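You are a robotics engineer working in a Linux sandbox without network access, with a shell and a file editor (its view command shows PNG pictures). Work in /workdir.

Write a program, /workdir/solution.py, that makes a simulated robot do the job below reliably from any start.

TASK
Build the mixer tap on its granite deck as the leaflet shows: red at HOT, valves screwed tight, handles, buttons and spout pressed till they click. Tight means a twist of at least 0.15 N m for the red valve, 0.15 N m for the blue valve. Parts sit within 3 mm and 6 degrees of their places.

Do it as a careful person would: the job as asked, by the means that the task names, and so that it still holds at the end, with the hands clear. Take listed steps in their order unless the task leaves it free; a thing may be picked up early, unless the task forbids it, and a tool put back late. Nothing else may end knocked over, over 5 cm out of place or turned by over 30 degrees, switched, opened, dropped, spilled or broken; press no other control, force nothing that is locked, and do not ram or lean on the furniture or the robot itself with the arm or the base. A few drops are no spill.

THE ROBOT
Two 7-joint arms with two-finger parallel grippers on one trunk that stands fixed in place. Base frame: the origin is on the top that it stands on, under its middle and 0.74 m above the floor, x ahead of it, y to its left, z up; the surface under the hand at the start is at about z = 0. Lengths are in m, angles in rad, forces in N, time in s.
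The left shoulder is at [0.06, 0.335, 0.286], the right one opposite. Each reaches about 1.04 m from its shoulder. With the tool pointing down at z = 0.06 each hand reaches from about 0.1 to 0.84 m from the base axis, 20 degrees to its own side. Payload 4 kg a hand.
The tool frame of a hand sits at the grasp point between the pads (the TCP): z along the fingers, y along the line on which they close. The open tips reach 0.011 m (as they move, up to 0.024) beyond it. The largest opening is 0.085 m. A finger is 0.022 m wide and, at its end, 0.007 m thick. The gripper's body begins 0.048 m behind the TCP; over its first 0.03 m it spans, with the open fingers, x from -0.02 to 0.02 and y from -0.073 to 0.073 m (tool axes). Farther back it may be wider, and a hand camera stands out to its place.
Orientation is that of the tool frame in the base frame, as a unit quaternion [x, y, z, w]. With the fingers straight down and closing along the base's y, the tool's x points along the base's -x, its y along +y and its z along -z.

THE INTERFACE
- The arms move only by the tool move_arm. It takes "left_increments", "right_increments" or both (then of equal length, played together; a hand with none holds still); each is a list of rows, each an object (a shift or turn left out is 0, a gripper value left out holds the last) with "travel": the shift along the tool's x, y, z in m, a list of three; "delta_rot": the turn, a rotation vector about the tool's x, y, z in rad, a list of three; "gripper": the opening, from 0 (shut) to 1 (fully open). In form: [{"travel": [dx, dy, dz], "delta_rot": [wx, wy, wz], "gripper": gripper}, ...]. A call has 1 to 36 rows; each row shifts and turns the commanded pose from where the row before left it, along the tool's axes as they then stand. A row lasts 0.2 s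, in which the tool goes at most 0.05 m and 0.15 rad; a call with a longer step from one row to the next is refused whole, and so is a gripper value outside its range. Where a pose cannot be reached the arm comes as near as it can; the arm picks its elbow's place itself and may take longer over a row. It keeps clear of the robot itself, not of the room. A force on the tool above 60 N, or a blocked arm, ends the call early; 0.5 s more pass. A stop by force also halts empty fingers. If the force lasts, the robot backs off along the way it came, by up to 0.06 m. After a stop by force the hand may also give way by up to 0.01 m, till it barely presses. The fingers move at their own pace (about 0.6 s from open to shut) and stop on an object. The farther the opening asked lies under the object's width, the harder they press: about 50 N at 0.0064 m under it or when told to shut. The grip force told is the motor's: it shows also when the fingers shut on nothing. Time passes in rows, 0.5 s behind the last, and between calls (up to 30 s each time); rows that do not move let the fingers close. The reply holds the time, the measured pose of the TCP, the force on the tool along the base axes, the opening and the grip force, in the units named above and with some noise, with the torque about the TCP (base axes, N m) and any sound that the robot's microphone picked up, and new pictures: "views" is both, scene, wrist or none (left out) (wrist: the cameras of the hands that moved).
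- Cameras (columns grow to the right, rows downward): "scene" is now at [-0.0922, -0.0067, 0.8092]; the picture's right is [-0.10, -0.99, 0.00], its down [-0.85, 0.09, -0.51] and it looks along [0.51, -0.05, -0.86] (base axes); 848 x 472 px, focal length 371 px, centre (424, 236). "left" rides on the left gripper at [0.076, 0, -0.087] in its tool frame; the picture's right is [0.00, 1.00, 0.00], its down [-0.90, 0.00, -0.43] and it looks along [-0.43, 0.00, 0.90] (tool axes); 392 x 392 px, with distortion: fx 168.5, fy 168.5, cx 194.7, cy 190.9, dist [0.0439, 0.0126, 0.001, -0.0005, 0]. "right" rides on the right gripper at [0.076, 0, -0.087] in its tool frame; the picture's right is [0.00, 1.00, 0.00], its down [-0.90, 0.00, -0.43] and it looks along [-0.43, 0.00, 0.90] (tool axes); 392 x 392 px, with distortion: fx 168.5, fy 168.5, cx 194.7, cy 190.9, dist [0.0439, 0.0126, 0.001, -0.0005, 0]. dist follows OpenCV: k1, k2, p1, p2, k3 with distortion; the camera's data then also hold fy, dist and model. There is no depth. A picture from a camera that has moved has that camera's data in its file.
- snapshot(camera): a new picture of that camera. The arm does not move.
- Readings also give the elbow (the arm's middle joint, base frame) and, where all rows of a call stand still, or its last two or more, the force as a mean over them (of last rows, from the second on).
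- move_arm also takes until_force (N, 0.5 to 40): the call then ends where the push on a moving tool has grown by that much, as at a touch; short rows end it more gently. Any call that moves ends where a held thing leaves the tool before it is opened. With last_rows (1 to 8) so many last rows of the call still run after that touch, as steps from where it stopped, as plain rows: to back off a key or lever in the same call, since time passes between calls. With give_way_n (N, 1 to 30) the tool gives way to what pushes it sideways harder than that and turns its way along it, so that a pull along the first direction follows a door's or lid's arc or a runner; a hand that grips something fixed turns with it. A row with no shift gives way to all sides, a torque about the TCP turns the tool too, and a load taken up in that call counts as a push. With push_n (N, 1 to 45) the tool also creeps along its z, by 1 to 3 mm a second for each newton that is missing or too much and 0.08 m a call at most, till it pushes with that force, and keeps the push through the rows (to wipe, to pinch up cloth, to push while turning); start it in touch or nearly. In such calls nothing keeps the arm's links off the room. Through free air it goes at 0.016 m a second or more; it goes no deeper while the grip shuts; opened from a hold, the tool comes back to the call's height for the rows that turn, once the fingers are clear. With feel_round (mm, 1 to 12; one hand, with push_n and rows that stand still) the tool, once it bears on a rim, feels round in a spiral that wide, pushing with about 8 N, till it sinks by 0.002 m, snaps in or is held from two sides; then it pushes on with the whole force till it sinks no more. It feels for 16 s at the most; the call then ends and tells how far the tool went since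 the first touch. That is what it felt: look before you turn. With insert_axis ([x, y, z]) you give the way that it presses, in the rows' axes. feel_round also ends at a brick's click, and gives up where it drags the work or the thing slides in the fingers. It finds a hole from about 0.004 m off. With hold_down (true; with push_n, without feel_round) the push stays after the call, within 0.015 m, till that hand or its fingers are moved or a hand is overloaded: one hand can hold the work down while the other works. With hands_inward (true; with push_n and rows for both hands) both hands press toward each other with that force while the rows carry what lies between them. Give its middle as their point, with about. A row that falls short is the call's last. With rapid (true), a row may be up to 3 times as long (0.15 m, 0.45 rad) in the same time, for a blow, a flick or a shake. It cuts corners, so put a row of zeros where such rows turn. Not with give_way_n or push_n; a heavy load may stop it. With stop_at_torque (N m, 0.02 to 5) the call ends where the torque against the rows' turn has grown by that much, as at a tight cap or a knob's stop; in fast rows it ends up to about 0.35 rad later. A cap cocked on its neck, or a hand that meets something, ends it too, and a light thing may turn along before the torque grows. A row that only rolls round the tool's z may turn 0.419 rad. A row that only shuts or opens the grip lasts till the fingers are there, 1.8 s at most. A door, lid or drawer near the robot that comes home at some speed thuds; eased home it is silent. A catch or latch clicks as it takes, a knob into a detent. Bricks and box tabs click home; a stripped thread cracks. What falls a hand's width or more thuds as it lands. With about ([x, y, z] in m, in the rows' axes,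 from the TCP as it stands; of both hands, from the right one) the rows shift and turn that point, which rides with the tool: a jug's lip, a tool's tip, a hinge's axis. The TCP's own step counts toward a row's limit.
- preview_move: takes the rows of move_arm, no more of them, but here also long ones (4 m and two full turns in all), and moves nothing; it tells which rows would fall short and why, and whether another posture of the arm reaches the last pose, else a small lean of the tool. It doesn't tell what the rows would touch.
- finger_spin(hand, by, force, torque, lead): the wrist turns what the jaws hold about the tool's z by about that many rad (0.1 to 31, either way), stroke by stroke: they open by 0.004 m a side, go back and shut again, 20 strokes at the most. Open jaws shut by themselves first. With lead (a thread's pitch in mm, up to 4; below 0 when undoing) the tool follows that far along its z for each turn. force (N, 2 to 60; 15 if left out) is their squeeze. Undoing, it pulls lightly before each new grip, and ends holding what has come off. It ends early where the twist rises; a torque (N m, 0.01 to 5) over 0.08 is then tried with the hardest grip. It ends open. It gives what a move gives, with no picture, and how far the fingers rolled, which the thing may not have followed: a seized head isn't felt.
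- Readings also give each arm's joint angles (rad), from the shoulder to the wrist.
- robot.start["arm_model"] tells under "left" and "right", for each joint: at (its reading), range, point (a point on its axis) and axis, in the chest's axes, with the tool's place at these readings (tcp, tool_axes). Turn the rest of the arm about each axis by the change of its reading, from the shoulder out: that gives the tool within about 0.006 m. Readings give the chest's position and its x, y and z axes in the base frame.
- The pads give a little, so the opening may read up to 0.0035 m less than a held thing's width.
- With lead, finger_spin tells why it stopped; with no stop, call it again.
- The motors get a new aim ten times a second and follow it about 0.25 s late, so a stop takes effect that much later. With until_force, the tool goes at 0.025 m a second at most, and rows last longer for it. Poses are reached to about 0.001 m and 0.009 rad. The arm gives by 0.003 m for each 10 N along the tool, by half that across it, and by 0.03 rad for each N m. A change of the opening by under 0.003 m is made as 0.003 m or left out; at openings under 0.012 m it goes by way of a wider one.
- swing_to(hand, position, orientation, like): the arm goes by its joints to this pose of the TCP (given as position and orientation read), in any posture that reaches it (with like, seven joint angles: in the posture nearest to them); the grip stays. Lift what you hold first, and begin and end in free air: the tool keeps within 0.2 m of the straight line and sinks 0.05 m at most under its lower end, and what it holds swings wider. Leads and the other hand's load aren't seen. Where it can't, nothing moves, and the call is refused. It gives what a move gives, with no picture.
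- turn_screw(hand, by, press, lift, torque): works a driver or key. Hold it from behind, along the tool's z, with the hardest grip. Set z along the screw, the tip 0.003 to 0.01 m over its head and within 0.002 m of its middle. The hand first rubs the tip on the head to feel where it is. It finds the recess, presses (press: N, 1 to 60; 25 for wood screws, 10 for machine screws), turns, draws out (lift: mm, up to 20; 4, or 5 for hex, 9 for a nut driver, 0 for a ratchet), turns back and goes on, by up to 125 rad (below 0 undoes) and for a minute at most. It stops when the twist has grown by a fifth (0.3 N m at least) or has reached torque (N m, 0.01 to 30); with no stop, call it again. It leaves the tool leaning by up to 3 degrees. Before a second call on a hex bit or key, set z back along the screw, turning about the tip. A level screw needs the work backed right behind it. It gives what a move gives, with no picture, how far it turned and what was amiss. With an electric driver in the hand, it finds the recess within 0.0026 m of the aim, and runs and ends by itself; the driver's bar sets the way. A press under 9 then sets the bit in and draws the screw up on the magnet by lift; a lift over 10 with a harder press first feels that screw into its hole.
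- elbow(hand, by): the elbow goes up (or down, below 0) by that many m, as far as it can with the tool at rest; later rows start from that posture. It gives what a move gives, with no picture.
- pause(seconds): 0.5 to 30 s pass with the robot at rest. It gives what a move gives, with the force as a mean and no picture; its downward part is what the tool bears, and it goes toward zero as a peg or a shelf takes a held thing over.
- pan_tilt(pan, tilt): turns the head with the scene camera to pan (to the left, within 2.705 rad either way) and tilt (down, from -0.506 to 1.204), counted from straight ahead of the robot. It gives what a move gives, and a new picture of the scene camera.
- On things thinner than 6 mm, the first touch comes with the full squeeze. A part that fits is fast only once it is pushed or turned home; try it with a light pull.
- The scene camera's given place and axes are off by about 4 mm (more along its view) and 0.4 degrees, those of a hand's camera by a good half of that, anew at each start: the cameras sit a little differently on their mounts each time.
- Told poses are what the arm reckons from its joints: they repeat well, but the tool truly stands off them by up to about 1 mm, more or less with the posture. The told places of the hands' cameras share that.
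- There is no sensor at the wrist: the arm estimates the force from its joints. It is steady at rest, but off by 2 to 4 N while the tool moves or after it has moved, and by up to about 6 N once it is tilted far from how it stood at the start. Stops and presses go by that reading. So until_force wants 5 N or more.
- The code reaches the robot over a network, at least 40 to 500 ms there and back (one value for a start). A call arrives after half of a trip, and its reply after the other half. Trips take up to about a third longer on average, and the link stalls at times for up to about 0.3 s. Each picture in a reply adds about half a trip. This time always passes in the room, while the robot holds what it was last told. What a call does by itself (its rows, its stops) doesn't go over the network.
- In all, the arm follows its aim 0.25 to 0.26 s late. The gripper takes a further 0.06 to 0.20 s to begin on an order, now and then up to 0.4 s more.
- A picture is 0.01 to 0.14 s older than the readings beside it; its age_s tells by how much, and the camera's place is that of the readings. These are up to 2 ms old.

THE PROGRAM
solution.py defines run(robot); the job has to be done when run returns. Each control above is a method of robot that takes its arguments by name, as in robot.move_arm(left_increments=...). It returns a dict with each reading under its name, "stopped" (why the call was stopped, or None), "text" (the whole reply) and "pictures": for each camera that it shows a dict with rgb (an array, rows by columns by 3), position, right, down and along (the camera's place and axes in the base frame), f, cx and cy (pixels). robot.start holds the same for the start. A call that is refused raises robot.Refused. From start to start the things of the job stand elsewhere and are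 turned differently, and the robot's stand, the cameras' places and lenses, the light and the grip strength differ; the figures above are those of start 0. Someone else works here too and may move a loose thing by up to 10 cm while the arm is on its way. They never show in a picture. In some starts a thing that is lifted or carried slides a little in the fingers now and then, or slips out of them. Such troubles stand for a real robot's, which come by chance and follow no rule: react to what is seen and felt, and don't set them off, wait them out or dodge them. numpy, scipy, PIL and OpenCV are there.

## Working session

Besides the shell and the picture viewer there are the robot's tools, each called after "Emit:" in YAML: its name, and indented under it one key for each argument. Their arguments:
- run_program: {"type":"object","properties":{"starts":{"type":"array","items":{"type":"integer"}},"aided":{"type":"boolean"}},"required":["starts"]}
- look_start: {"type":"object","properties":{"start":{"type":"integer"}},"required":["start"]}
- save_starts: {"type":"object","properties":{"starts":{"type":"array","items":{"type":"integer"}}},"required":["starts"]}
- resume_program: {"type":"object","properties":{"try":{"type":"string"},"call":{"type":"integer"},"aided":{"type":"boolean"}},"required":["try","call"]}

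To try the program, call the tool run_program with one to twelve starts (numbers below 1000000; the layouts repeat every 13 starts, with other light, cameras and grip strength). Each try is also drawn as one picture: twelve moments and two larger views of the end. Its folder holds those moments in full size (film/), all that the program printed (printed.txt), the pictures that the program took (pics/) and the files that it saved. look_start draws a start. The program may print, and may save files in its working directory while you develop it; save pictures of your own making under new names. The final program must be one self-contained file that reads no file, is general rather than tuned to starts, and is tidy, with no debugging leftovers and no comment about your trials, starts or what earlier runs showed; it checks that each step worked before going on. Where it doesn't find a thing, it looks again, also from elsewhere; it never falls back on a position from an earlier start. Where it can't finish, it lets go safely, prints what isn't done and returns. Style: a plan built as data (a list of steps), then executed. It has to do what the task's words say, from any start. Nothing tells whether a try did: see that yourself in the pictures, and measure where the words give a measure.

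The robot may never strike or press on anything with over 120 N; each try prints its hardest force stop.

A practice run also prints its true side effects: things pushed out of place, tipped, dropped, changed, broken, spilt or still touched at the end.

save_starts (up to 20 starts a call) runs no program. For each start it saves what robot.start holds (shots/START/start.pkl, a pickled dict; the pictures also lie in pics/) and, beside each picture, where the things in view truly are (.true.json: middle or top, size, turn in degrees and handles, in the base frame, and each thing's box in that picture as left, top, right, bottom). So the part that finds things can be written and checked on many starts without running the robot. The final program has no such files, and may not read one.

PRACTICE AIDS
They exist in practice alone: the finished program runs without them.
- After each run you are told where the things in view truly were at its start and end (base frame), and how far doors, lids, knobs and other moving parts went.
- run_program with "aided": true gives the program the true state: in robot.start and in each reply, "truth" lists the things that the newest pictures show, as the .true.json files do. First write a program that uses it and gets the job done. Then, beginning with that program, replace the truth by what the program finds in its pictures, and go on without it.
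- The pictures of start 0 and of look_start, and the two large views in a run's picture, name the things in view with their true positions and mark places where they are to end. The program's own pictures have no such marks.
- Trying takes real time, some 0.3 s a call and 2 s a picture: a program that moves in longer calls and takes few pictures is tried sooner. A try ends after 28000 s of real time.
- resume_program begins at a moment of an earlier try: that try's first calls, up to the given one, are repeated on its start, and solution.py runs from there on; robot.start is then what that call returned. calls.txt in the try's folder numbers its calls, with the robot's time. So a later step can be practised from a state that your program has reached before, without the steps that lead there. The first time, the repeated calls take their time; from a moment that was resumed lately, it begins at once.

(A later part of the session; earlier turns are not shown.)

```bash
cd /workdir; ls; ls dev; wc -l dev/c*.py; ls -d */ | head -80
```

```text
dev
pics
runs
shots
solution.py
start0
state
v
bak10
bak4
bak5
bak6
bak7
bak8
bak9
base.py
c1_vision.py
c1b_scene.py
c2_parts.py
c2b_stray.py
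c3_hand.py
c4_job.py
c4_job_old.py
c9_run.py
cal0.py
cases.pkl
crop.py
crop2.py
decks.pkl
e1.py
e2.py
e3.py
e4.py
e5.py
ed1.py
ed2.py
ed3.py
final.sh
final_043.py
flip.pkl
flip_g.pkl
geo.py
geo2.py
geo3.py
heads.pkl
lib.py
mk.sh
mkcases.py
mkflip.py
mkstud.py
notes.py
odd.py
off.py
old_stray.py
p1.py
p2.py
p3.py
p4.py
rec.sh
show.py
spy.py
st1.py
stud.pkl
stud2.pkl
stud_res.pkl
sub.py
t_57.py
t_57b.py
t_59.py
t_70.py
t_72.py
t_79.py
t_arm.py
t_bm.py
t_c.py
t_c2.py
t_c5.py
t_cal.py
t_dk.py
t_dk2.py
t_dk3.py
t_find.py
t_flip.py
t_flip10.py
t_flip2.py
t_flip3.py
t_flip4.py
t_flip5.py
t_flip6.py
t_flip7.py
t_flip8.py
t_flip9.py
t_fs.py
t_fs2.py
t_ls.py
t_m.py
t_moved.py
t_ns.py
t_nut.py
t_ov.py
t_pf.py
t_rg.py
t_rg2.py
t_rt.py
t_scene.py
t_slips.py
t_so.py
t_sp2.py
t_sp3.py
t_spout.py
t_st.py
t_st2.py
t_stray.py
t_stray2.py
t_top.py
t_vh.py
t_vh2.py
t_w.py
t_watch.py
t_watch2.py
t_watch3.py
tr.sh
where.py
x1.py
x2.py
x3.py
x4.py
x5.py
x6.py
x7.py
x7s.py
x8.py
   498 dev/c1_vision.py
    66 dev/c1b_scene.py
   207 dev/c2_parts.py
   248 dev/c2b_stray.py
   228 dev/c3_hand.py
   934 dev/c4_job.py
   405 dev/c4_job_old.py
   109 dev/c9_run.py
    69 dev/cal0.py
    17 dev/crop.py
    16 dev/crop2.py
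  2797 total
dev/
pics/
runs/
shots/
start0/
state/
v/
```

```bash
cd /workdir; cat dev/rec.sh dev/tr.sh dev/mk.sh dev/final.sh dev/x7.py; dev/rec.sh 045 200 60
```

```text
#!/bin/bash
# rec.sh run-prefix [width] [max lines per start]
for f in runs/$1*/trace.txt; do echo "#### $f $(grep -c snap $f) snaps"; awk '/^=====/{d=0; h=$2 $3} /^dropped|held thing left/{d=1; printf "\n%s:", h} /^(SETBACK|.*Error)/{d=1; s=$0; sub(/SETBACK /,"",s); if (s!~/slipped out/) printf " !%s", substr(s,1,32); next} d&&/^study/{n=split($0,a,/[(,]/); gsub(/np.float(64|32)/,""); match($0,/\(\(?-?[0-9.]+\)?, [0-9]+/); printf " s%s", substr($0,RSTART,RLENGTH); if (match($0,/TRUE \[[^]]*\] yaw -?[0-9]+ tilt [0-9]+/)) printf "%s", substr($0,RSTART+4,RLENGTH-4)} d&&/^spots/{printf " A"} d&&/^plan/{printf " P(%s c%s l%s,%s t%s)", substr($2,1,1),$4,$6,$7,$10} /limit at 60/{printf " 60N!"} END{print ""}' $f | sed -e 's/  */ /g; s/\[ /[/g; s/\.[0-9]\?\([] ]\)/\1/g; s/ yaw -\?[0-9]* tilt /t/g; s/s((\?0\(\.[0-9]*\))\?, /s\1@/g' | cut -c1-${2:-420} | head -${3:-30}; done
#!/bin/bash
# tr.sh run from-regex [lines] [width]
sed -n "/$2/,\$p" runs/$1/trace.txt | sed -e 's/  */ /g; s/ J7 [-0-9.]*//; s/ T \[[^]]*\]//; s/ tilt \[[^]]*\]//; s/array//g; s/np.float64//g; s/np.float32//g; s/until_force/uf/' | grep -v "SAVED\|stopped in row.*FORCE$" | cut -c1-${4:-150} | head -${3:-40}
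#!/bin/bash
# mk.sh until
cd /workdir; cat dev/c1_vision.py dev/c2_parts.py dev/c1b_scene.py dev/c2b_stray.py dev/c3_hand.py dev/c4_job.py dev/spy.py dev/c9_run.py $2 > solution.py; echo "UNTIL = ${1:-16}" >> solution.py; python3 -c "import solution"
#!/bin/bash
# builds the clean solution.py
cd /workdir; cat dev/c1_vision.py dev/c2_parts.py dev/c1b_scene.py dev/c2b_stray.py dev/c3_hand.py dev/c4_job.py | grep -v '^ *note(' > solution.py; python3 -c "import solution"


# artificial slips inside the real job
CHANCE = {'valve': 0.3, 'shroud': 0.2, 'sleeve': 0.2, 'handle': 0.3, 'button': 0.3, 'collar': 0.2, 'rosette': 0.1, 'bush': 0.1, 'plate': 0.7, 'spout': 0.8}
_fetch, _hover = Job.fetch, Job.hover
DROPPED = set()


def fetch(self, step):
    turn = _fetch(self, step)
    rng = np.random.default_rng([int(abs(self.mats[0][0, 3]) * 1e5), PLAN.index(step), SEED, int(self.first_view.picture['f'] * 100)])
    if step not in DROPPED and rng.random() < CHANCE[step.kind.name.split()[-1]]:
        DROPPED.add(step)
        hand = self.hand
        over = step.frame(self.deck, step.entry + HOVER, turn) @ inverse(self.load.held)
        rows = rows_along([hand.aim, *hand.route(over, self.outline(), self.columns(), low=True)], 0.045)
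        k = min(int(rng.choice([-1, -1, 0, 1, 2, 2, 3, 3, 4, 6, 8, 11, 14])), len(rows) - 2)
        rows = rows[:k + 3] if k >= 0 else [STILL] * 3
        rows[max(k, 0)] = {**rows[max(k, 0)], 'gripper': (step.kind.width + 0.006) / FULL_WIDTH}
        hand.play(rows)
        hand.aim = hand.tool
        hand.grip(0)
        note('dropped', k)
        SPY.skip = True
    return turn


def hover(self, step, turn):
    if getattr(SPY, '__dict__').get('skip', False):
        SPY.skip = step.kind is SPOUT and getattr(SPY, '__dict__').pop('again', True) and not setattr(SPY, 'again', False)
        self.hand.look()
        return self.holds()
    return _hover(self, step, turn)


Job.fetch, Job.hover = fetch, hover
SEED = 4
CHANCE = {'valve': 0.25, 'shroud': 0.15, 'sleeve': 0.2, 'handle': 0.25, 'button': 0.25, 'collar': 0.3, 'rosette': 0.15, 'bush': 0.3, 'plate': 0.5, 'spout': 0.4}
#### runs/045_start108/trace.txt 0 snaps

coverplate: !it is not in its place P(r c0.91 l0.19,0.16 t0)
sleeve(hot): s.24@91 [-0 71 105]t0 s.8@0 [-0 -0 -0 ]t0 P(r c0.13 l0.0,-0 t0)
sleeve(cold): !it is not in its place s.21@96 [58 -87 28]t0 s.0@92 [2 42 -123]t0 A s.0@50 [115 24 133]t0 s.23@107 [61 117 -187]t0 s.0@90 [-9 122 55]t0 s.0@96 [6 27 -145]t0 A s.39@55 [-125 -55 -220]t0 
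#### runs/045_start109/trace.txt 5 snaps

coverplate: !it is not in its place P(r c4.29 l-0.04,0 t0)
bluevalve: s.36@21 [0 -0 -2 ]t9 s.36@0 [0 -0 -2]t9 P(r c0.07 l0.0,0 t0)
rosette(hot): !it is not in its place s.67@0 [-0 -0 -2 ]t0 P(r c0 l0.0,0 t0) !it is not where it was s.0@87 [-12 -10 144]t0 s.12@73 [-26 21 51]t0 s.12@9 [9 12 46]t0 s.38@0 [0 0 0]t0 s.39@0 [0 0 1]t0 P
bluebutton: s s.76@0 [0 0 0]t0 P(l c0.12 l0.0,-0 t0)
bush(middle): s.0@85 [14 9 85]t0 s.62@2 [0 -0 0]t0 P(l c0.09 l0.0,-0 t0)
#### runs/045_start110/trace.txt 4 snaps

redvalve: s.35@92 [1 -0 -0]t90 s.34@95 [0 -0 -1]t90 P(r c12.24 l-0.25,-0.25 t95) s.36@92 [-0 -0 -0]t90 P(r c2.69 l0.83,-0.59 t0) s.53@0 [1 -0 -0]t0 P(r c0.18 l0.0,0 t0)
rosette(cold): s.65@0 [0 0 -0]t0 s.63@0 [0 0 -1 ]t0 P(r c0.17 l0.0,-0 t0)
sleeve(hot): s.86@0 [0 0 -0]t0 P(r c0.18 l0.0,0 t0)
crosshandle: !it is not in its place s.13@71 [123 24 -45]t169 s.03@0 [-12 -8 -7]t169 s.32@170 [-0 0 -1]t169 P(r c10.33 l-0.01,-0.01 t170) s.3@180 [-0 0 -1]t180 P(l c10.62 l-0.01,-0.01 t180) s.32@180 [
redbutton: s.56@36 [-0 -0 -0]t42 s.49@37 [0 -0 -0]t42 P(r c1.69 l0.23,-0 t0) s.71@0 [0 0 0]t0 P(r c0.17 l0.0,0 t0)
bush(middle): s.0@0 [0 0 0]t0 s.64@0 [0 0 0]t0 P(r c0 l0.0,-0 t0)
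spout(middle): s.16@24 [331 -252 -196]t137
#### runs/045_start113/trace.txt 5 snaps

redvalve: s.37@87 [1 -0 -1]t90 s.37@95 [0 0 -1]t90 P(r c12.22 l0.46,0.46 t95) s.37@90 [0 -0 -0]t90 P(r c2.58 l-0.68,0.74 t0) s.56@0 [0 0 -1]t0 P(r c0.48 l0.08,0.08 t0)
sleeve(cold):
crosshandle: s.36@0 [0 -0 0]t0 P(r c0.28 l0.0,0 t0)
collar(middle): s.42@90 [0 -0 0]t90 P(r c12.32 l-0.25,-0.25 t90) s.35@92 [0 0 0]t90 P(r c2.87 l-0.68,0.75 t0) s.66@0 [0 0 -1]t0 P(r c0.18 l0.0,0 t0)
#### runs/045_start114/trace.txt 5 snaps

coverplate: !it is not in its place P(r c22.92 l0.29,0.34 t0) !the hand met something on its wa P(l c22.87 l-0.3,-0.34 t0)
rosette(hot): !it is not in its place s.57@0 [-0 -0 -0]t0 s.6@0 [-0 -0 -0]t0 P(r c0.11 l0.0,0 t0) !it is not where it was s.63@0 [0 -0 0]t0 P(r c0.08 l0.0,0 t0) !it is not where it was s.49@16 [-0 -0 
spout(middle): s.75@90 [-0 0 0]t90 P(l c3.24 l-0.68,0.73 t0) P(l c0.72 l-0.05,0 t0)
#### runs/045_start115/trace.txt 0 snaps

coverplate: !no hand can carry the cover plat !no hand can carry the cover plat !no hand can carry the cover plat !no hand can carry the cover plat !no hand can carry the cover plat !no hand can carry
```

```bash
cd /workdir; cat dev/c4_job.py | sed -n 1,470p
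```

```text
# ----------------------------------------------------------------------------------------------
# The plan, in the leaflet's order. Heights are those of a part's foot over the granite.
# ----------------------------------------------------------------------------------------------

@dataclass(eq=False)
class Step:
    kind: Kind
    socket: str
    entry: float  # where it meets what it goes on or into
    caught: float  # under which it can only be on its way there
    seat: float  # where it ends
    finish: str = "lay"
    proud: float = 0.0  # how far over its seat it stands before it is screwed or pressed home
    forces: tuple = ()  # with which it is pressed home while it is still held

    def __str__(self):
        return f"{self.kind.name} ({self.socket})"

    def frame(self, deck, height, turn=0.0):
        return deck @ upright((0, SOCKETS[self.socket], height), turn)


PLAN = [
    Step(PLATE, "middle", 0.05, 0.021, 0.0, "bed"),
    Step(RED_VALVE, "hot", 0.027, 0.0245, 0.015, "screw", 0.007),
    Step(BLUE_VALVE, "cold", 0.027, 0.0245, 0.015, "screw", 0.007),
    Step(ROSETTE, "hot", 0.071, 0.022, 0.01),
    Step(ROSETTE, "cold", 0.071, 0.022, 0.01),
    Step(SHROUD, "hot", 0.071, 0.034, 0.02),
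    Step(SHROUD, "cold", 0.071, 0.034, 0.02),
    Step(SLEEVE, "hot", 0.071, 0.063, 0.05),
    Step(SLEEVE, "cold", 0.071, 0.063, 0.05),
    Step(HANDLE, "hot", 0.071, 0.058, 0.05, "click", 0.0015, (26,)),
    Step(HANDLE, "cold", 0.071, 0.058, 0.05, "click", 0.0015, (26,)),
    Step(RED_BUTTON, "hot", 0.084, 0.081, 0.077, "click", 0.0015, (26,)),
    Step(BLUE_BUTTON, "cold", 0.084, 0.081, 0.077, "click", 0.0015, (26,)),
    Step(COLLAR, "middle", 0.05, 0.018, 0.01),
    Step(BUSH, "middle", 0.05, 0.045, 0.04),
    Step(SPOUT, "middle", 0.05, 0.042, 0.031, "click", 0.002, (26, 33, 40, 50)),
]

LAST_STEP = PLAN[-1]
THREAD_PITCH = 0.00175
TIGHT = 0.5  # N m
STROKE = 4 * np.pi / 3
HOVER = 0.01
ROOMY, SNUG = 0.016, 0.012  # by how much the fingers open wider than a part
GRIP_LEANS = (0, 0.08, -0.08, 0.16, -0.16, 0.25, -0.25, 0.35, -0.35)
PLATE_GRIPS = (0, 0.01, -0.01, 0.02, -0.02, 0.04, -0.04)  # along it from its middle
REGRIP_LEANS = np.linspace(-0.75, 1.1, 16)
SWAYS = sorted(grid(pose((-0.0015, 0, 0)), 0.006, 0.0015, 0.0015).reshape(-1, 3),
               key=lambda sway: norm(sway * (1, 2, 0)))  # how far the spout's foot may have swung in the fingers
SLIPS = sorted(grid(pose(), 0.0016, 0.0024, 0.0008).reshape(-1, 3), key=norm)[1:]  # and how far the plate may have slid
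TRIES = 14
SURVEY_HALF = (0.19, 0.14)
SURVEY_SPOTS = ((0.09, -0.03), (-0.02, 0.04), (-0.07, -0.04))
DECK_COLUMNS = ([(x, y, 0, 0.028) for x in np.linspace(-0.04, 0.04, 3) for y in np.linspace(-0.1, 0.1, 6)]
                + [(x, y, 0, 0.0125) for x in np.linspace(-0.07, 0.07, 8) for y in np.linspace(-0.13, 0.13, 14)
                   if abs(x) > 0.06 or abs(y) > 0.12]
                + [(0, y, OUTER_RIM if y else MIDDLE_RIM, 0.0145) for y in SOCKETS.values()])
LEAFLET_COLUMNS = [(x, y, top, 0.028) for x, top in ((-0.215, 0.05), (-0.24, 0.12), (-0.28, 0.2), (-0.32, 0.27))
                   for y in np.linspace(-0.33, 0.24, 17)]  # it leans back, behind the row of mats and deck
NOTHING_SEEN = (ValueError, IndexError, cv2.error)  # what working on a picture raises when it shows nothing of use


class Setback(Exception):
    """Something went otherwise than planned; the step may be tried again."""


class Stuck(Exception):
    """The job can't go on."""


@dataclass
class Load:
    """A part in the fingers."""
    part: Part
    held: np.ndarray  # its frame in the tool frame
    width: float

    @property
    def outline(self):
        discs = carry_columns(self.held, np.vstack([self.part.kind.feet, self.part.kind.bulk]))
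        discs[:, 2] += discs[:, 3] * np.sin(tilt_of(self.held))
        return np.vstack([hand_outline(self.width), discs])


def first(results):
    return next(filter(None, results), None)


def cheapest(choices, count):
    """The best of some tuples that begin with their cost, leaving out the impossible."""
    return sorted((choice for choice in choices if choice[0] < np.inf), key=lambda choice: choice[0])[:count]


def swung(held, foot):
    """The spout's frame in the tool frame once it has swung and slid in the fingers, so that its foot is at `foot`."""
    x, y, z = foot
    pads = carry(inverse(held), (0, 0, 0.012))[2]
    return held @ pose((0, 0, z + pads), (y / pads, -x / pads, 0)) @ pose((0, 0, -pads))


def span(kind, grasp):
    """How wide a part is between the fingers, with the tool at `grasp` on it."""
    endwise = min(abs(grasp[2, 1]), 1)
    if endwise < 0.2 or kind is SPOUT:
        return kind.width
    return kind.height * endwise + 2 * kind.bulk[0][3] * np.sqrt(1 - endwise ** 2)


def grip_points(part):
    """Where, and with which heading, a fallen part can be gripped, and whether that is by its waist."""
    kind, frame = part.kind, part.frame
    if kind is SPOUT:
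        line = carry(frame, kind.marks.points)
        on_stem = carry(frame, BODIES[kind].waist * UP), frame[:3, 2]
        on_arch = list(zip(line, np.gradient(line, axis=0)))[14::6]
        for index, (point, (x, y, _)) in enumerate([on_stem] + on_arch):
            yield from ((point, np.arctan2(y, x) + turn, index == 0) for turn in (0, np.pi))
        return
    yaws = list(top_heading(frame) + np.arange(12) * np.pi / 6)
    if abs(frame[2, 2]) > 0.9:
        yaws += [yaw_of(frame) + yaw for yaw in kind.grip_yaws]
    for yaw in yaws:
        x, y, endwise = abs(heading(yaw + np.pi / 2) @ frame[:3, :3])
        if endwise >= 0.2:
            yield part.middle, yaw, False
        elif kind is not HANDLE or abs(x - y) < 0.35:
            yield carry(frame, BODIES[kind].waist * UP), yaw, True


def fallen_grips(part, floor):
    """Grips on a fallen part that lies on the level `floor`, and how the hand can turn it with them.

    Held by its waist it can be stood up or laid down; held anyhow it can be moved as it lies (a tilt of None).
    Gives their cost, the tool's pose on the part, and the part's frame as it is set down over the origin.
    """
    kind, body, axis = part.kind, BODIES[part.kind], part.frame[:3, 2]
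    choices = [(tilt, 0) for tilt in (0, body.lying)] + [(None, aside) for aside in (0, -0.005, 0.005, -0.01, 0.01)]
    for (point, yaw, by_waist), lean, (tilt, aside) in itertools.product(grip_points(part), REGRIP_LEANS, choices):
        x, y, endwise = abs(heading(yaw + np.pi / 2) @ part.frame[:3, :3])
        fit = by_waist or tilt is None
        tool = tool_down(point + aside * heading(yaw), yaw) @ pose(turn=(0, lean, 0))
        pitch = np.arctan2(np.cross(UP, axis) @ tool[:3, 1], axis[2])
        landing_lean = lean if tilt is None else lean + np.copysign(tilt, pitch) - pitch
        if not (fit and REGRIP_LEANS[0] <= landing_lean <= REGRIP_LEANS[-1]) or tilt and axis[2] > -0.4:
            continue
        turned = tool_down((0, 0, 0), 0) @ pose(turn=(0, landing_lean, 0))
        landed = turned @ inverse(tool) @ part.frame
        lowest, tips = body.lowest(landed), 0.008 * tool[:3, 2]
        for up, room, slant in ((UP, tool[2, 3] - floor - 0.0015, lean),
                                (tool[:3, :3] @ turned[2, :3], 0.001 - lowest, landing_lean)):
            tips += max(0.011 * abs(np.sin(slant)) - tips @ up - room, 0) * up
        shallow = max(0.004 + tips[2] - 0.011 * abs(np.sin(lean)), 0)
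        still_to_do = 0 if tilt == 0 else 4 if tilt else 8 + (aside / 0.006) ** 2 + 4 * endwise * np.hypot(x, y)
        cost = still_to_do + 600 * shallow + lean ** 2 + landing_lean ** 2 * (8 if kind is HANDLE and tilt == 0 else 1)
        grasp = inverse(part.frame) @ shifted(tool, tips)
        if span(kind, grasp) + SNUG < FULL_WIDTH:
            yield (cost, grasp @ pose((0, 0, -tip_depth(span(kind, grasp)))),
                   shifted(landed, -np.append(carry(landed, kind.middle)[:2], lowest)))


class Job:
    def __init__(self, robot):
        self.robot = robot
        self.hands = [Hand(robot, side) for side in ("left", "right")]
        self.hand = self.load = self.deck = self.speckle = self.mats = self.facing = None
        self.first_view = self.first_columns = None  # the bench as it was at the start
        self.loose, self.done, self.stands = [], [], []
        self.trails = {step.kind: [] for step in PLAN}  # where a part of each kind was last known to be, latest first
        self.proud = None  # how far the present step's part stands over its seat, once it is in its place
        self.mistaken = []  # where a close look did not show the present step's part
        self.thwarted = []  # poses of the tool on the way to which the hand has met something unseen

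    # ---- The room

    def head_view(self, pan=0.0):
        self.use(None)
        picture = self.robot.pan_tilt(pan=pan, tilt=0.95)["pictures"]["scene"]
        return View(picture, camera_frame(picture))

    def overview(self):
        for pan in (0.0, -0.3, 0.3):
            view = self.head_view(pan)
            deck = find_deck(view)
            mats = None if deck is None else find_mats(view, deck)
            if mats:
                return view, deck, mats
        raise Setback("the deck and the mats are not in sight")

    def known(self):
        return self.loose + [Part(step.kind, step.frame(self.deck, step.seat)) for step in self.done]

    def columns(self, but=None):
        """All that a hand has to keep clear of."""
        cold, hot = (mat[:3, 3] for mat in self.mats)
        row = upright((cold + hot) / 2, np.arctan2(*(cold - hot)[:2] * (-1, 1)))
        return np.vstack([carry_columns(self.deck, DECK_COLUMNS), carry_columns(row, LEAFLET_COLUMNS)]
                         + self.stands + [part.columns for part in self.known() if part is not but])

    def around(self, step, but=None):
        """The columns that stand up round a socket."""
        columns = self.columns(but)
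        apart = norm(columns[:, :2] - step.frame(self.deck, 0)[:2, 3], axis=1)
        return columns[(apart > 0.01) & (columns[:, 2] > self.deck[2, 3] + 0.012)]

    def outline(self, width=None):
        """The hand with its load, or with its fingers at an opening."""
        return self.load.outline if self.load else hand_outline(self.hand.width if width is None else width)

    def route(self, goal, columns, width=None):
        """A way for the hand, on which its fingers may be going to another opening."""
        widths = [None] if width is None else np.linspace(self.hand.width, width, 3)
        return self.hand.route(goal, np.vstack([self.outline(each) for each in widths]), columns, low=bool(self.load))

    # ---- Moving about

    def use(self, hand):
        """Work with one hand, the other parked. A hand's camera is calibrated when it is first needed."""
        if self.hand not in (None, hand):
            self.hand.park()
        self.hand = hand
        if hand and not hand.calibrated:
            self.learn_deck()

    def hand_for(self, *frames):
        def strain(hand):
            spans = [norm(frame[:2, 3] - hand.shoulder[:2]) for frame in frames]
            return max(max(spans) - 0.62, 0.3 - min(spans), 0) + 0.05 * (hand is not self.hand)
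        return min(self.hands, key=strain)

    def approach(self, goal, but=None, width=None, **options):
        """Go to a pose: briskly as long as there is room to spare, and the rest of the way by touch."""
        hand, columns = self.hand, self.columns(but)
        roomy = lifted_clear(goal, self.outline(width), columns, 0.006)
        way = self.route(roomy, columns, width)
        if roomy[2, 3] > goal[2, 3]:
            if hand.move(*way, width=width) and not hand.move(goal, step=0.005, until_force=12):
                self.give_up_on(goal)
            way = []
        hand.move(*way, width=width, **options)

    def give_up_on(self, tool):
        self.thwarted.append(tool)
        self.hand.rise(0.05)
        raise Setback("the hand met something on its way down")

    def look_from(self, *choices):
        """A view from the first of these poses that the arm can get to, raised where it has to be."""
        width = None if self.load else FULL_WIDTH
        outline, columns = self.outline(width), self.columns()
        for tool in choices:
            tool = lifted_clear(self.hand.in_reach(lifted_clear(tool, outline, columns)), outline, columns)
            way = self.route(tool, columns, width)
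            if abs(self.hand.roll(tool)) < ROLL_RANGE and self.hand.can_follow(way):
                view = self.hand.look(*way, width=width)
                if self.hand.reply["stopped"]:
                    self.give_up_on(tool)
                return view
        raise Setback("the arm can't get to where it has to look from")

    def look_down(self, spot, yaw, z=0.2, or_back=True):
        """A view with the camera over a spot, headed along `yaw`, the opposite way or as nearly as the arm allows."""
        yaws = yaw + np.array([0] + [np.pi] * or_back + [0.6, -0.6, 1.2, -1.2, 1.8, -1.8])
        return self.look_from(*(raised_to(tool_down(spot + CAMERA_BEHIND * heading(each), each), z) for each in yaws))

    # ---- The deck

    def learn_deck(self):
        hand = self.hand
        views = []
        for y, z, yaw, tilt in ((0.04, 0.2, 0, (0, 0)), (0.09, 0.08, 0, (0, 0)), (-0.09, 0.08, 0, (0, 0)),
                                (0, 0.08, -0.5, (0, 0)), (0, 0.08, 0.5, (0, 0)), (0, 0.08, 1.5, (0, 0)),
                                (0, 0.095, 0.5, (0.3, 0)), (0, 0.095, 0, (-0.3, 0)), (0, 0.095, 0, (0, 0.3)),
                                (0, 0.095, 0, (0, -0.3))):
            tools = [self.deck @ tool_down((0, y * hand.sign, z), hand.sign * (side + yaw)) @ pose(turn=(*tilt, 0))
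                     for side in (np.pi / 2, -np.pi / 2)]
            views.append(self.look_from(*tools))
        found = calibrate(views, hand.mount, self.deck)
        if found is None:
            self.deck = raised_to(self.overview()[1], self.deck[2, 3])
            raise Setback("the views of the granite don't agree")
        hand.mount, deck = found
        if self.speckle is None:
            fit, speckle = map_deck([view.with_mount(hand.mount) for view in views], deck)
            note("deck", show(fit.frame), round(fit.support, 2))
            if fit.support < 0.35:
                raise Setback("the deck's sockets are not seen")
            self.deck, self.speckle = fit.frame, speckle
        hand.calibrated = True

    def sight_deck(self, view):
        """Set the deck where a view shows it. Tells how far that is from where it was thought to be."""
        for within in (0.006, 0.03):
            seen = register(view, self.deck, self.speckle, within)
            if seen is not None:
                note("deck", show(inverse(self.deck) @ seen))
                before, self.deck = self.deck, raised_to(seen, self.deck[2, 3])
                return norm(carry(before, (0, 0.1, 0)) - carry(self.deck, (0, 0.1, 0)))
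        return None

    def seek_deck(self):
        hand = self.hand
        for _ in range(2):
            if self.sight_deck(self.look_down(self.deck[:3, 3], yaw_of(hand.aim), 0.24)) is not None:
                return
            self.deck = raised_to(self.overview()[1], self.deck[2, 3])
            self.use(hand)
        raise Setback("the deck is not found")

    # ---- Finding the parts

    def missing(self):
        kinds = [step.kind for step in PLAN if step not in self.done]
        for part in self.loose:
            kinds.remove(part.kind)
        return kinds

    def lose(self, part, frame):
        self.loose = [other for other in self.loose if other is not part]
        middle = carry(frame, part.kind.middle)
        earlier = [point for point in self.trails[part.kind][:1] if norm((point - middle)[:2]) > 0.04]
        self.trails[part.kind] = [middle] + earlier

    def survey(self, area, z=0.2):
        self.use(self.hand_for(area, self.deck))
        outward = np.copysign(1, carry(inverse(self.deck), area[:3, 3])[1])
        return [self.look_down(carry(area, (x, y * outward, 0)), yaw_of(area) + outward * np.pi / 2, z)
                for x, y in SURVEY_SPOTS]

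    def prepare(self):
        for hand in self.hands:
            hand.park()
        self.first_view, deck, self.mats = self.overview()
        if self.speckle is None:
            self.deck = deck
        self.loose = []
        guesses = [part for mat in self.mats
                   for part in guess_parts(self.survey(mat), mat, SURVEY_HALF, self.missing())]
        self.loose = choose_parts(guesses, self.missing(), [])
        self.stands = [(*part.frame[:2, 3], 0.031, 0.02) for part in self.loose if part.kind is SPOUT]
        self.first_columns = self.columns()
        note("found", [(p.kind.name, mm(p.frame[:2, 3]).round().tolist(), round(float(p.score), 2)) for p in self.loose], "missing", [k.name for k in self.missing()])

    def study(self, kind, spot, centred=False):
        """A part near a spot on the bench or the deck, from close views all round; None if there is none."""
        self.use(self.hand_for(pose(spot), self.deck))
        outline, columns, views = hand_outline(FULL_WIDTH), self.columns(), []
        height = 0.21 if kind is SPOUT else max(kind.height, 0.03) + 0.04
        for yaws in self.hand.bearing(spot) + np.add.outer((-2.0, -0.7, 0.7, 2.0), (0, 0.4, -0.4)):
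            tools = [lifted_clear(tool_down(spot - 0.02 * heading(yaw) + height * UP, yaw), outline, columns)
                     for yaw in yaws]
            tools.sort(key=lambda tool: hidden(carry(tool, self.hand.mount[:3, 3]), spot + [0.03 * UP], columns)[0])
            with suppress(Setback):
                views.append(self.look_from(*tools).whole())
        stubs = carry(self.deck, [(0, y, z) for y in SOCKETS.values() for z in (0.012, 0.024, 0.036)])
        taken = np.vstack([stubs, *(part.middle for part in self.known())])
        if len(views) < 2:
            return None
        part = find_fallen_spout(views, spot) if kind is SPOUT else find_resting(views, spot, kind, taken)
        note("study", mm(spot), len(views), part and (round(part.score, 2), round(np.degrees(tilt_of(part.frame))), mm(part.middle), truth_note(self, kind, part.frame)))
        clear = BODIES[kind].clear
        if part is None or part.score < 0.7 * clear:
            return None
        centre = self.ground(carry(part.frame, 0.015 * UP) if kind is SPOUT else part.middle)
        if not centred and norm((centre - spot)[:2]) > 0.03:
            return self.study(kind, centre, True) or (part if part.score > 1.3 * clear else None)
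        return part if part.score > clear else None

    def search_area(self, kind, area):
        """A part that stands or lies in an area of the bench, or on the deck; None if there is none."""
        on_deck = area[2, 3] > MAT_TOP
        if kind is SPOUT:
            views = self.survey(area, 0.22 + area[2, 3])
            levels = [self.deck[2, 3] + LAST_STEP.seat + LAST_STEP.proud if on_deck else None]
            standing = first(choose_parts(guess_parts(views, area, SURVEY_HALF, [kind], levels), [kind], []))
            spots = brass_spots(views, area, np.add(SURVEY_HALF, 0.03))
            return standing or first(self.study(kind, self.ground(spot)) for spot in spots)
        if kind is PLATE:
            views = [view.whole() for view in self.survey(area, 0.22 + area[2, 3])]
            level = guess_parts(views, area, SURVEY_HALF, [kind], (area[2, 3],) if on_deck else (None, MAT_TOP, 0.0))
            return find_slanted_plate(views, area) or first(choose_parts(level, [kind], self.known()))
        views = self.survey(area)
        levels = np.add(self.deck[2, 3], (0, PLATE.height)) if on_deck else (None, MAT_TOP, 0.0)
        standing = choose_parts(guess_parts(views, area, SURVEY_HALF, [kind], levels), [kind], self.known())
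        if on_deck:
            spots = list(carry(self.deck, [(x, y, 0) for x in (-0.045, 0.045) for y in SOCKETS.values()]))
        else:
            spots = odd_spots(views, area, SURVEY_HALF, self.columns(), min(kind.width, 0.03))
        spots = [self.ground(part.middle) for part in standing] + spots
        note("spots", mm(area[:3, 3]), [(mm(p.middle), round(p.score, 2)) for p in standing], [mm(p) for p in spots])
        return first(self.study(kind, spot) for spot in spots)

    def ground(self, point):
        """The point of the deck or the bench under a point."""
        over_deck = (abs(carry(inverse(self.deck), point)[:2]) < DECK_HALF).all()
        return np.append(point[:2], self.deck[2, 3] * over_deck)

    def likely_spots(self, kind):
        """Where a missing part was last, and then where the head sees something new."""
        trail = [self.ground(point) for point in self.trails[kind]]
        yield from trail
        spots = new_spots(self.first_view, self.head_view(), np.vstack([self.first_columns, self.columns()]))
        note("new", [mm(spot) for spot in spots])
        yield from sorted(spots, key=lambda spot: norm(spot - (trail or [0])[0]))[:4]

    def sightings(self, kind):
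        """What is seen of a missing part at each place that is looked at, from where it was last outward."""
        if kind not in (PLATE, SPOUT):
            yield from (self.study(kind, spot) for spot in self.likely_spots(kind))
        beside_deck = [raised_to(self.deck @ upright((x, y, 0), np.pi / 2 * bool(x)), 0)
                       for x, y in ((0, -0.2), (0, 0.2), (-0.15, 0), (0.17, 0))]
        beside_mats = [mat @ pose((0, y, 0)) for mat in self.mats for y in (-0.15, 0.15)]
        areas = self.mats + [self.deck] + beside_deck + beside_mats
        if self.trails[kind]:
            last = self.ground(self.trails[kind][0])
            areas.sort(key=lambda area: norm(area[:2, 3] - last[:2]))
            if not last[2] or kind in (PLATE, SPOUT):
                areas.insert(0, upright(last, yaw_of(self.deck)))
        for area in areas + [area @ upright((0, 0, 0), 0.6) for area in areas[:5]]:
            with suppress(Setback):
                yield self.search_area(kind, area)

    def search(self, kind):
        """A missing part. What has been taken for it, and then failed a close look three times, is passed over."""
        doubtful = None
        for part in filter(None, self.sightings(kind)):
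            if sum(norm(part.middle - point) < 0.015 for point in self.mistaken) < 3:
                return part
            doubtful = part
        if doubtful is None:
            raise Stuck(f"the {kind.name}: it is not found")
        self.mistaken = []
        return doubtful

    def recover(self, kind):
        """Find a missing part. If it stands level, it is set on the level that it has to be on."""
        part = self.search(kind)
        part.refound = True
        if kind not in (PLATE, SPOUT) and tilt_of(part.frame) < LEVEL_WITHIN:
            level = min((0, MAT_TOP, kind.stored), key=lambda level: abs(level - part.frame[2, 3]))
            part.frame = upright(part.frame[:3, 3], yaw_of(part.frame))
            if abs(level - part.frame[2, 3]) < 0.003:
                part.frame[2, 3] = level
        self.loose.append(part)

    def ready(self, part):
        """Whether a part can be taken straight to its place."""
        if part.kind in (PLATE, SPOUT):
            return part.kind is PLATE or tilt_of(part.frame) < LEVEL_WITHIN
        return tilt_of(part.frame) < LEVEL_WITHIN and part.frame[2, 3] < self.deck[2, 3] / 2

    def inspect(self, part, grasp):
        """Set a part's frame from close views, ending with the open fingers over it. Tells whether it is there."""
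        kind, hand = part.kind, self.hand
        if kind is SPOUT:
            middle = carry(part.frame, (ARCH_RADIUS, 0, 0))
            views = [self.look_down(middle + side * 0.07 * part.frame[:3, 1], yaw_of(part.frame) - side * np.pi / 2,
                                    part.frame[2, 3] + 0.178, or_back=False).whole() for side in (-1, 1)]
            part.frame, spread = spout_near(views, part.frame), SPOUT_SPREAD
        else:
            views = [self.look_from(*(raised_to(part.frame @ grasp @ pose((x, y, 0)), 0.1 + part.frame[2, 3])
                                      for x, y in ((-0.06, 0.03), (-0.06, -0.03), (0, 0.05), (0, -0.05))))]
            aslant = (0.002, 0.02, 0.02) if tilt_of(part.frame) > 0.001 else (0.0003, 0, 0)
            spread = (0.005, 0.005, *aslant, 0.05 if kind.marks else 0)
        fit = fit_edges(views, part.frame, kind.edges, spread, (0.003, 0.002, 0.0012, 0.0008))
        note("A", show(inverse(part.frame) @ fit.frame), round(fit.support, 2))
```

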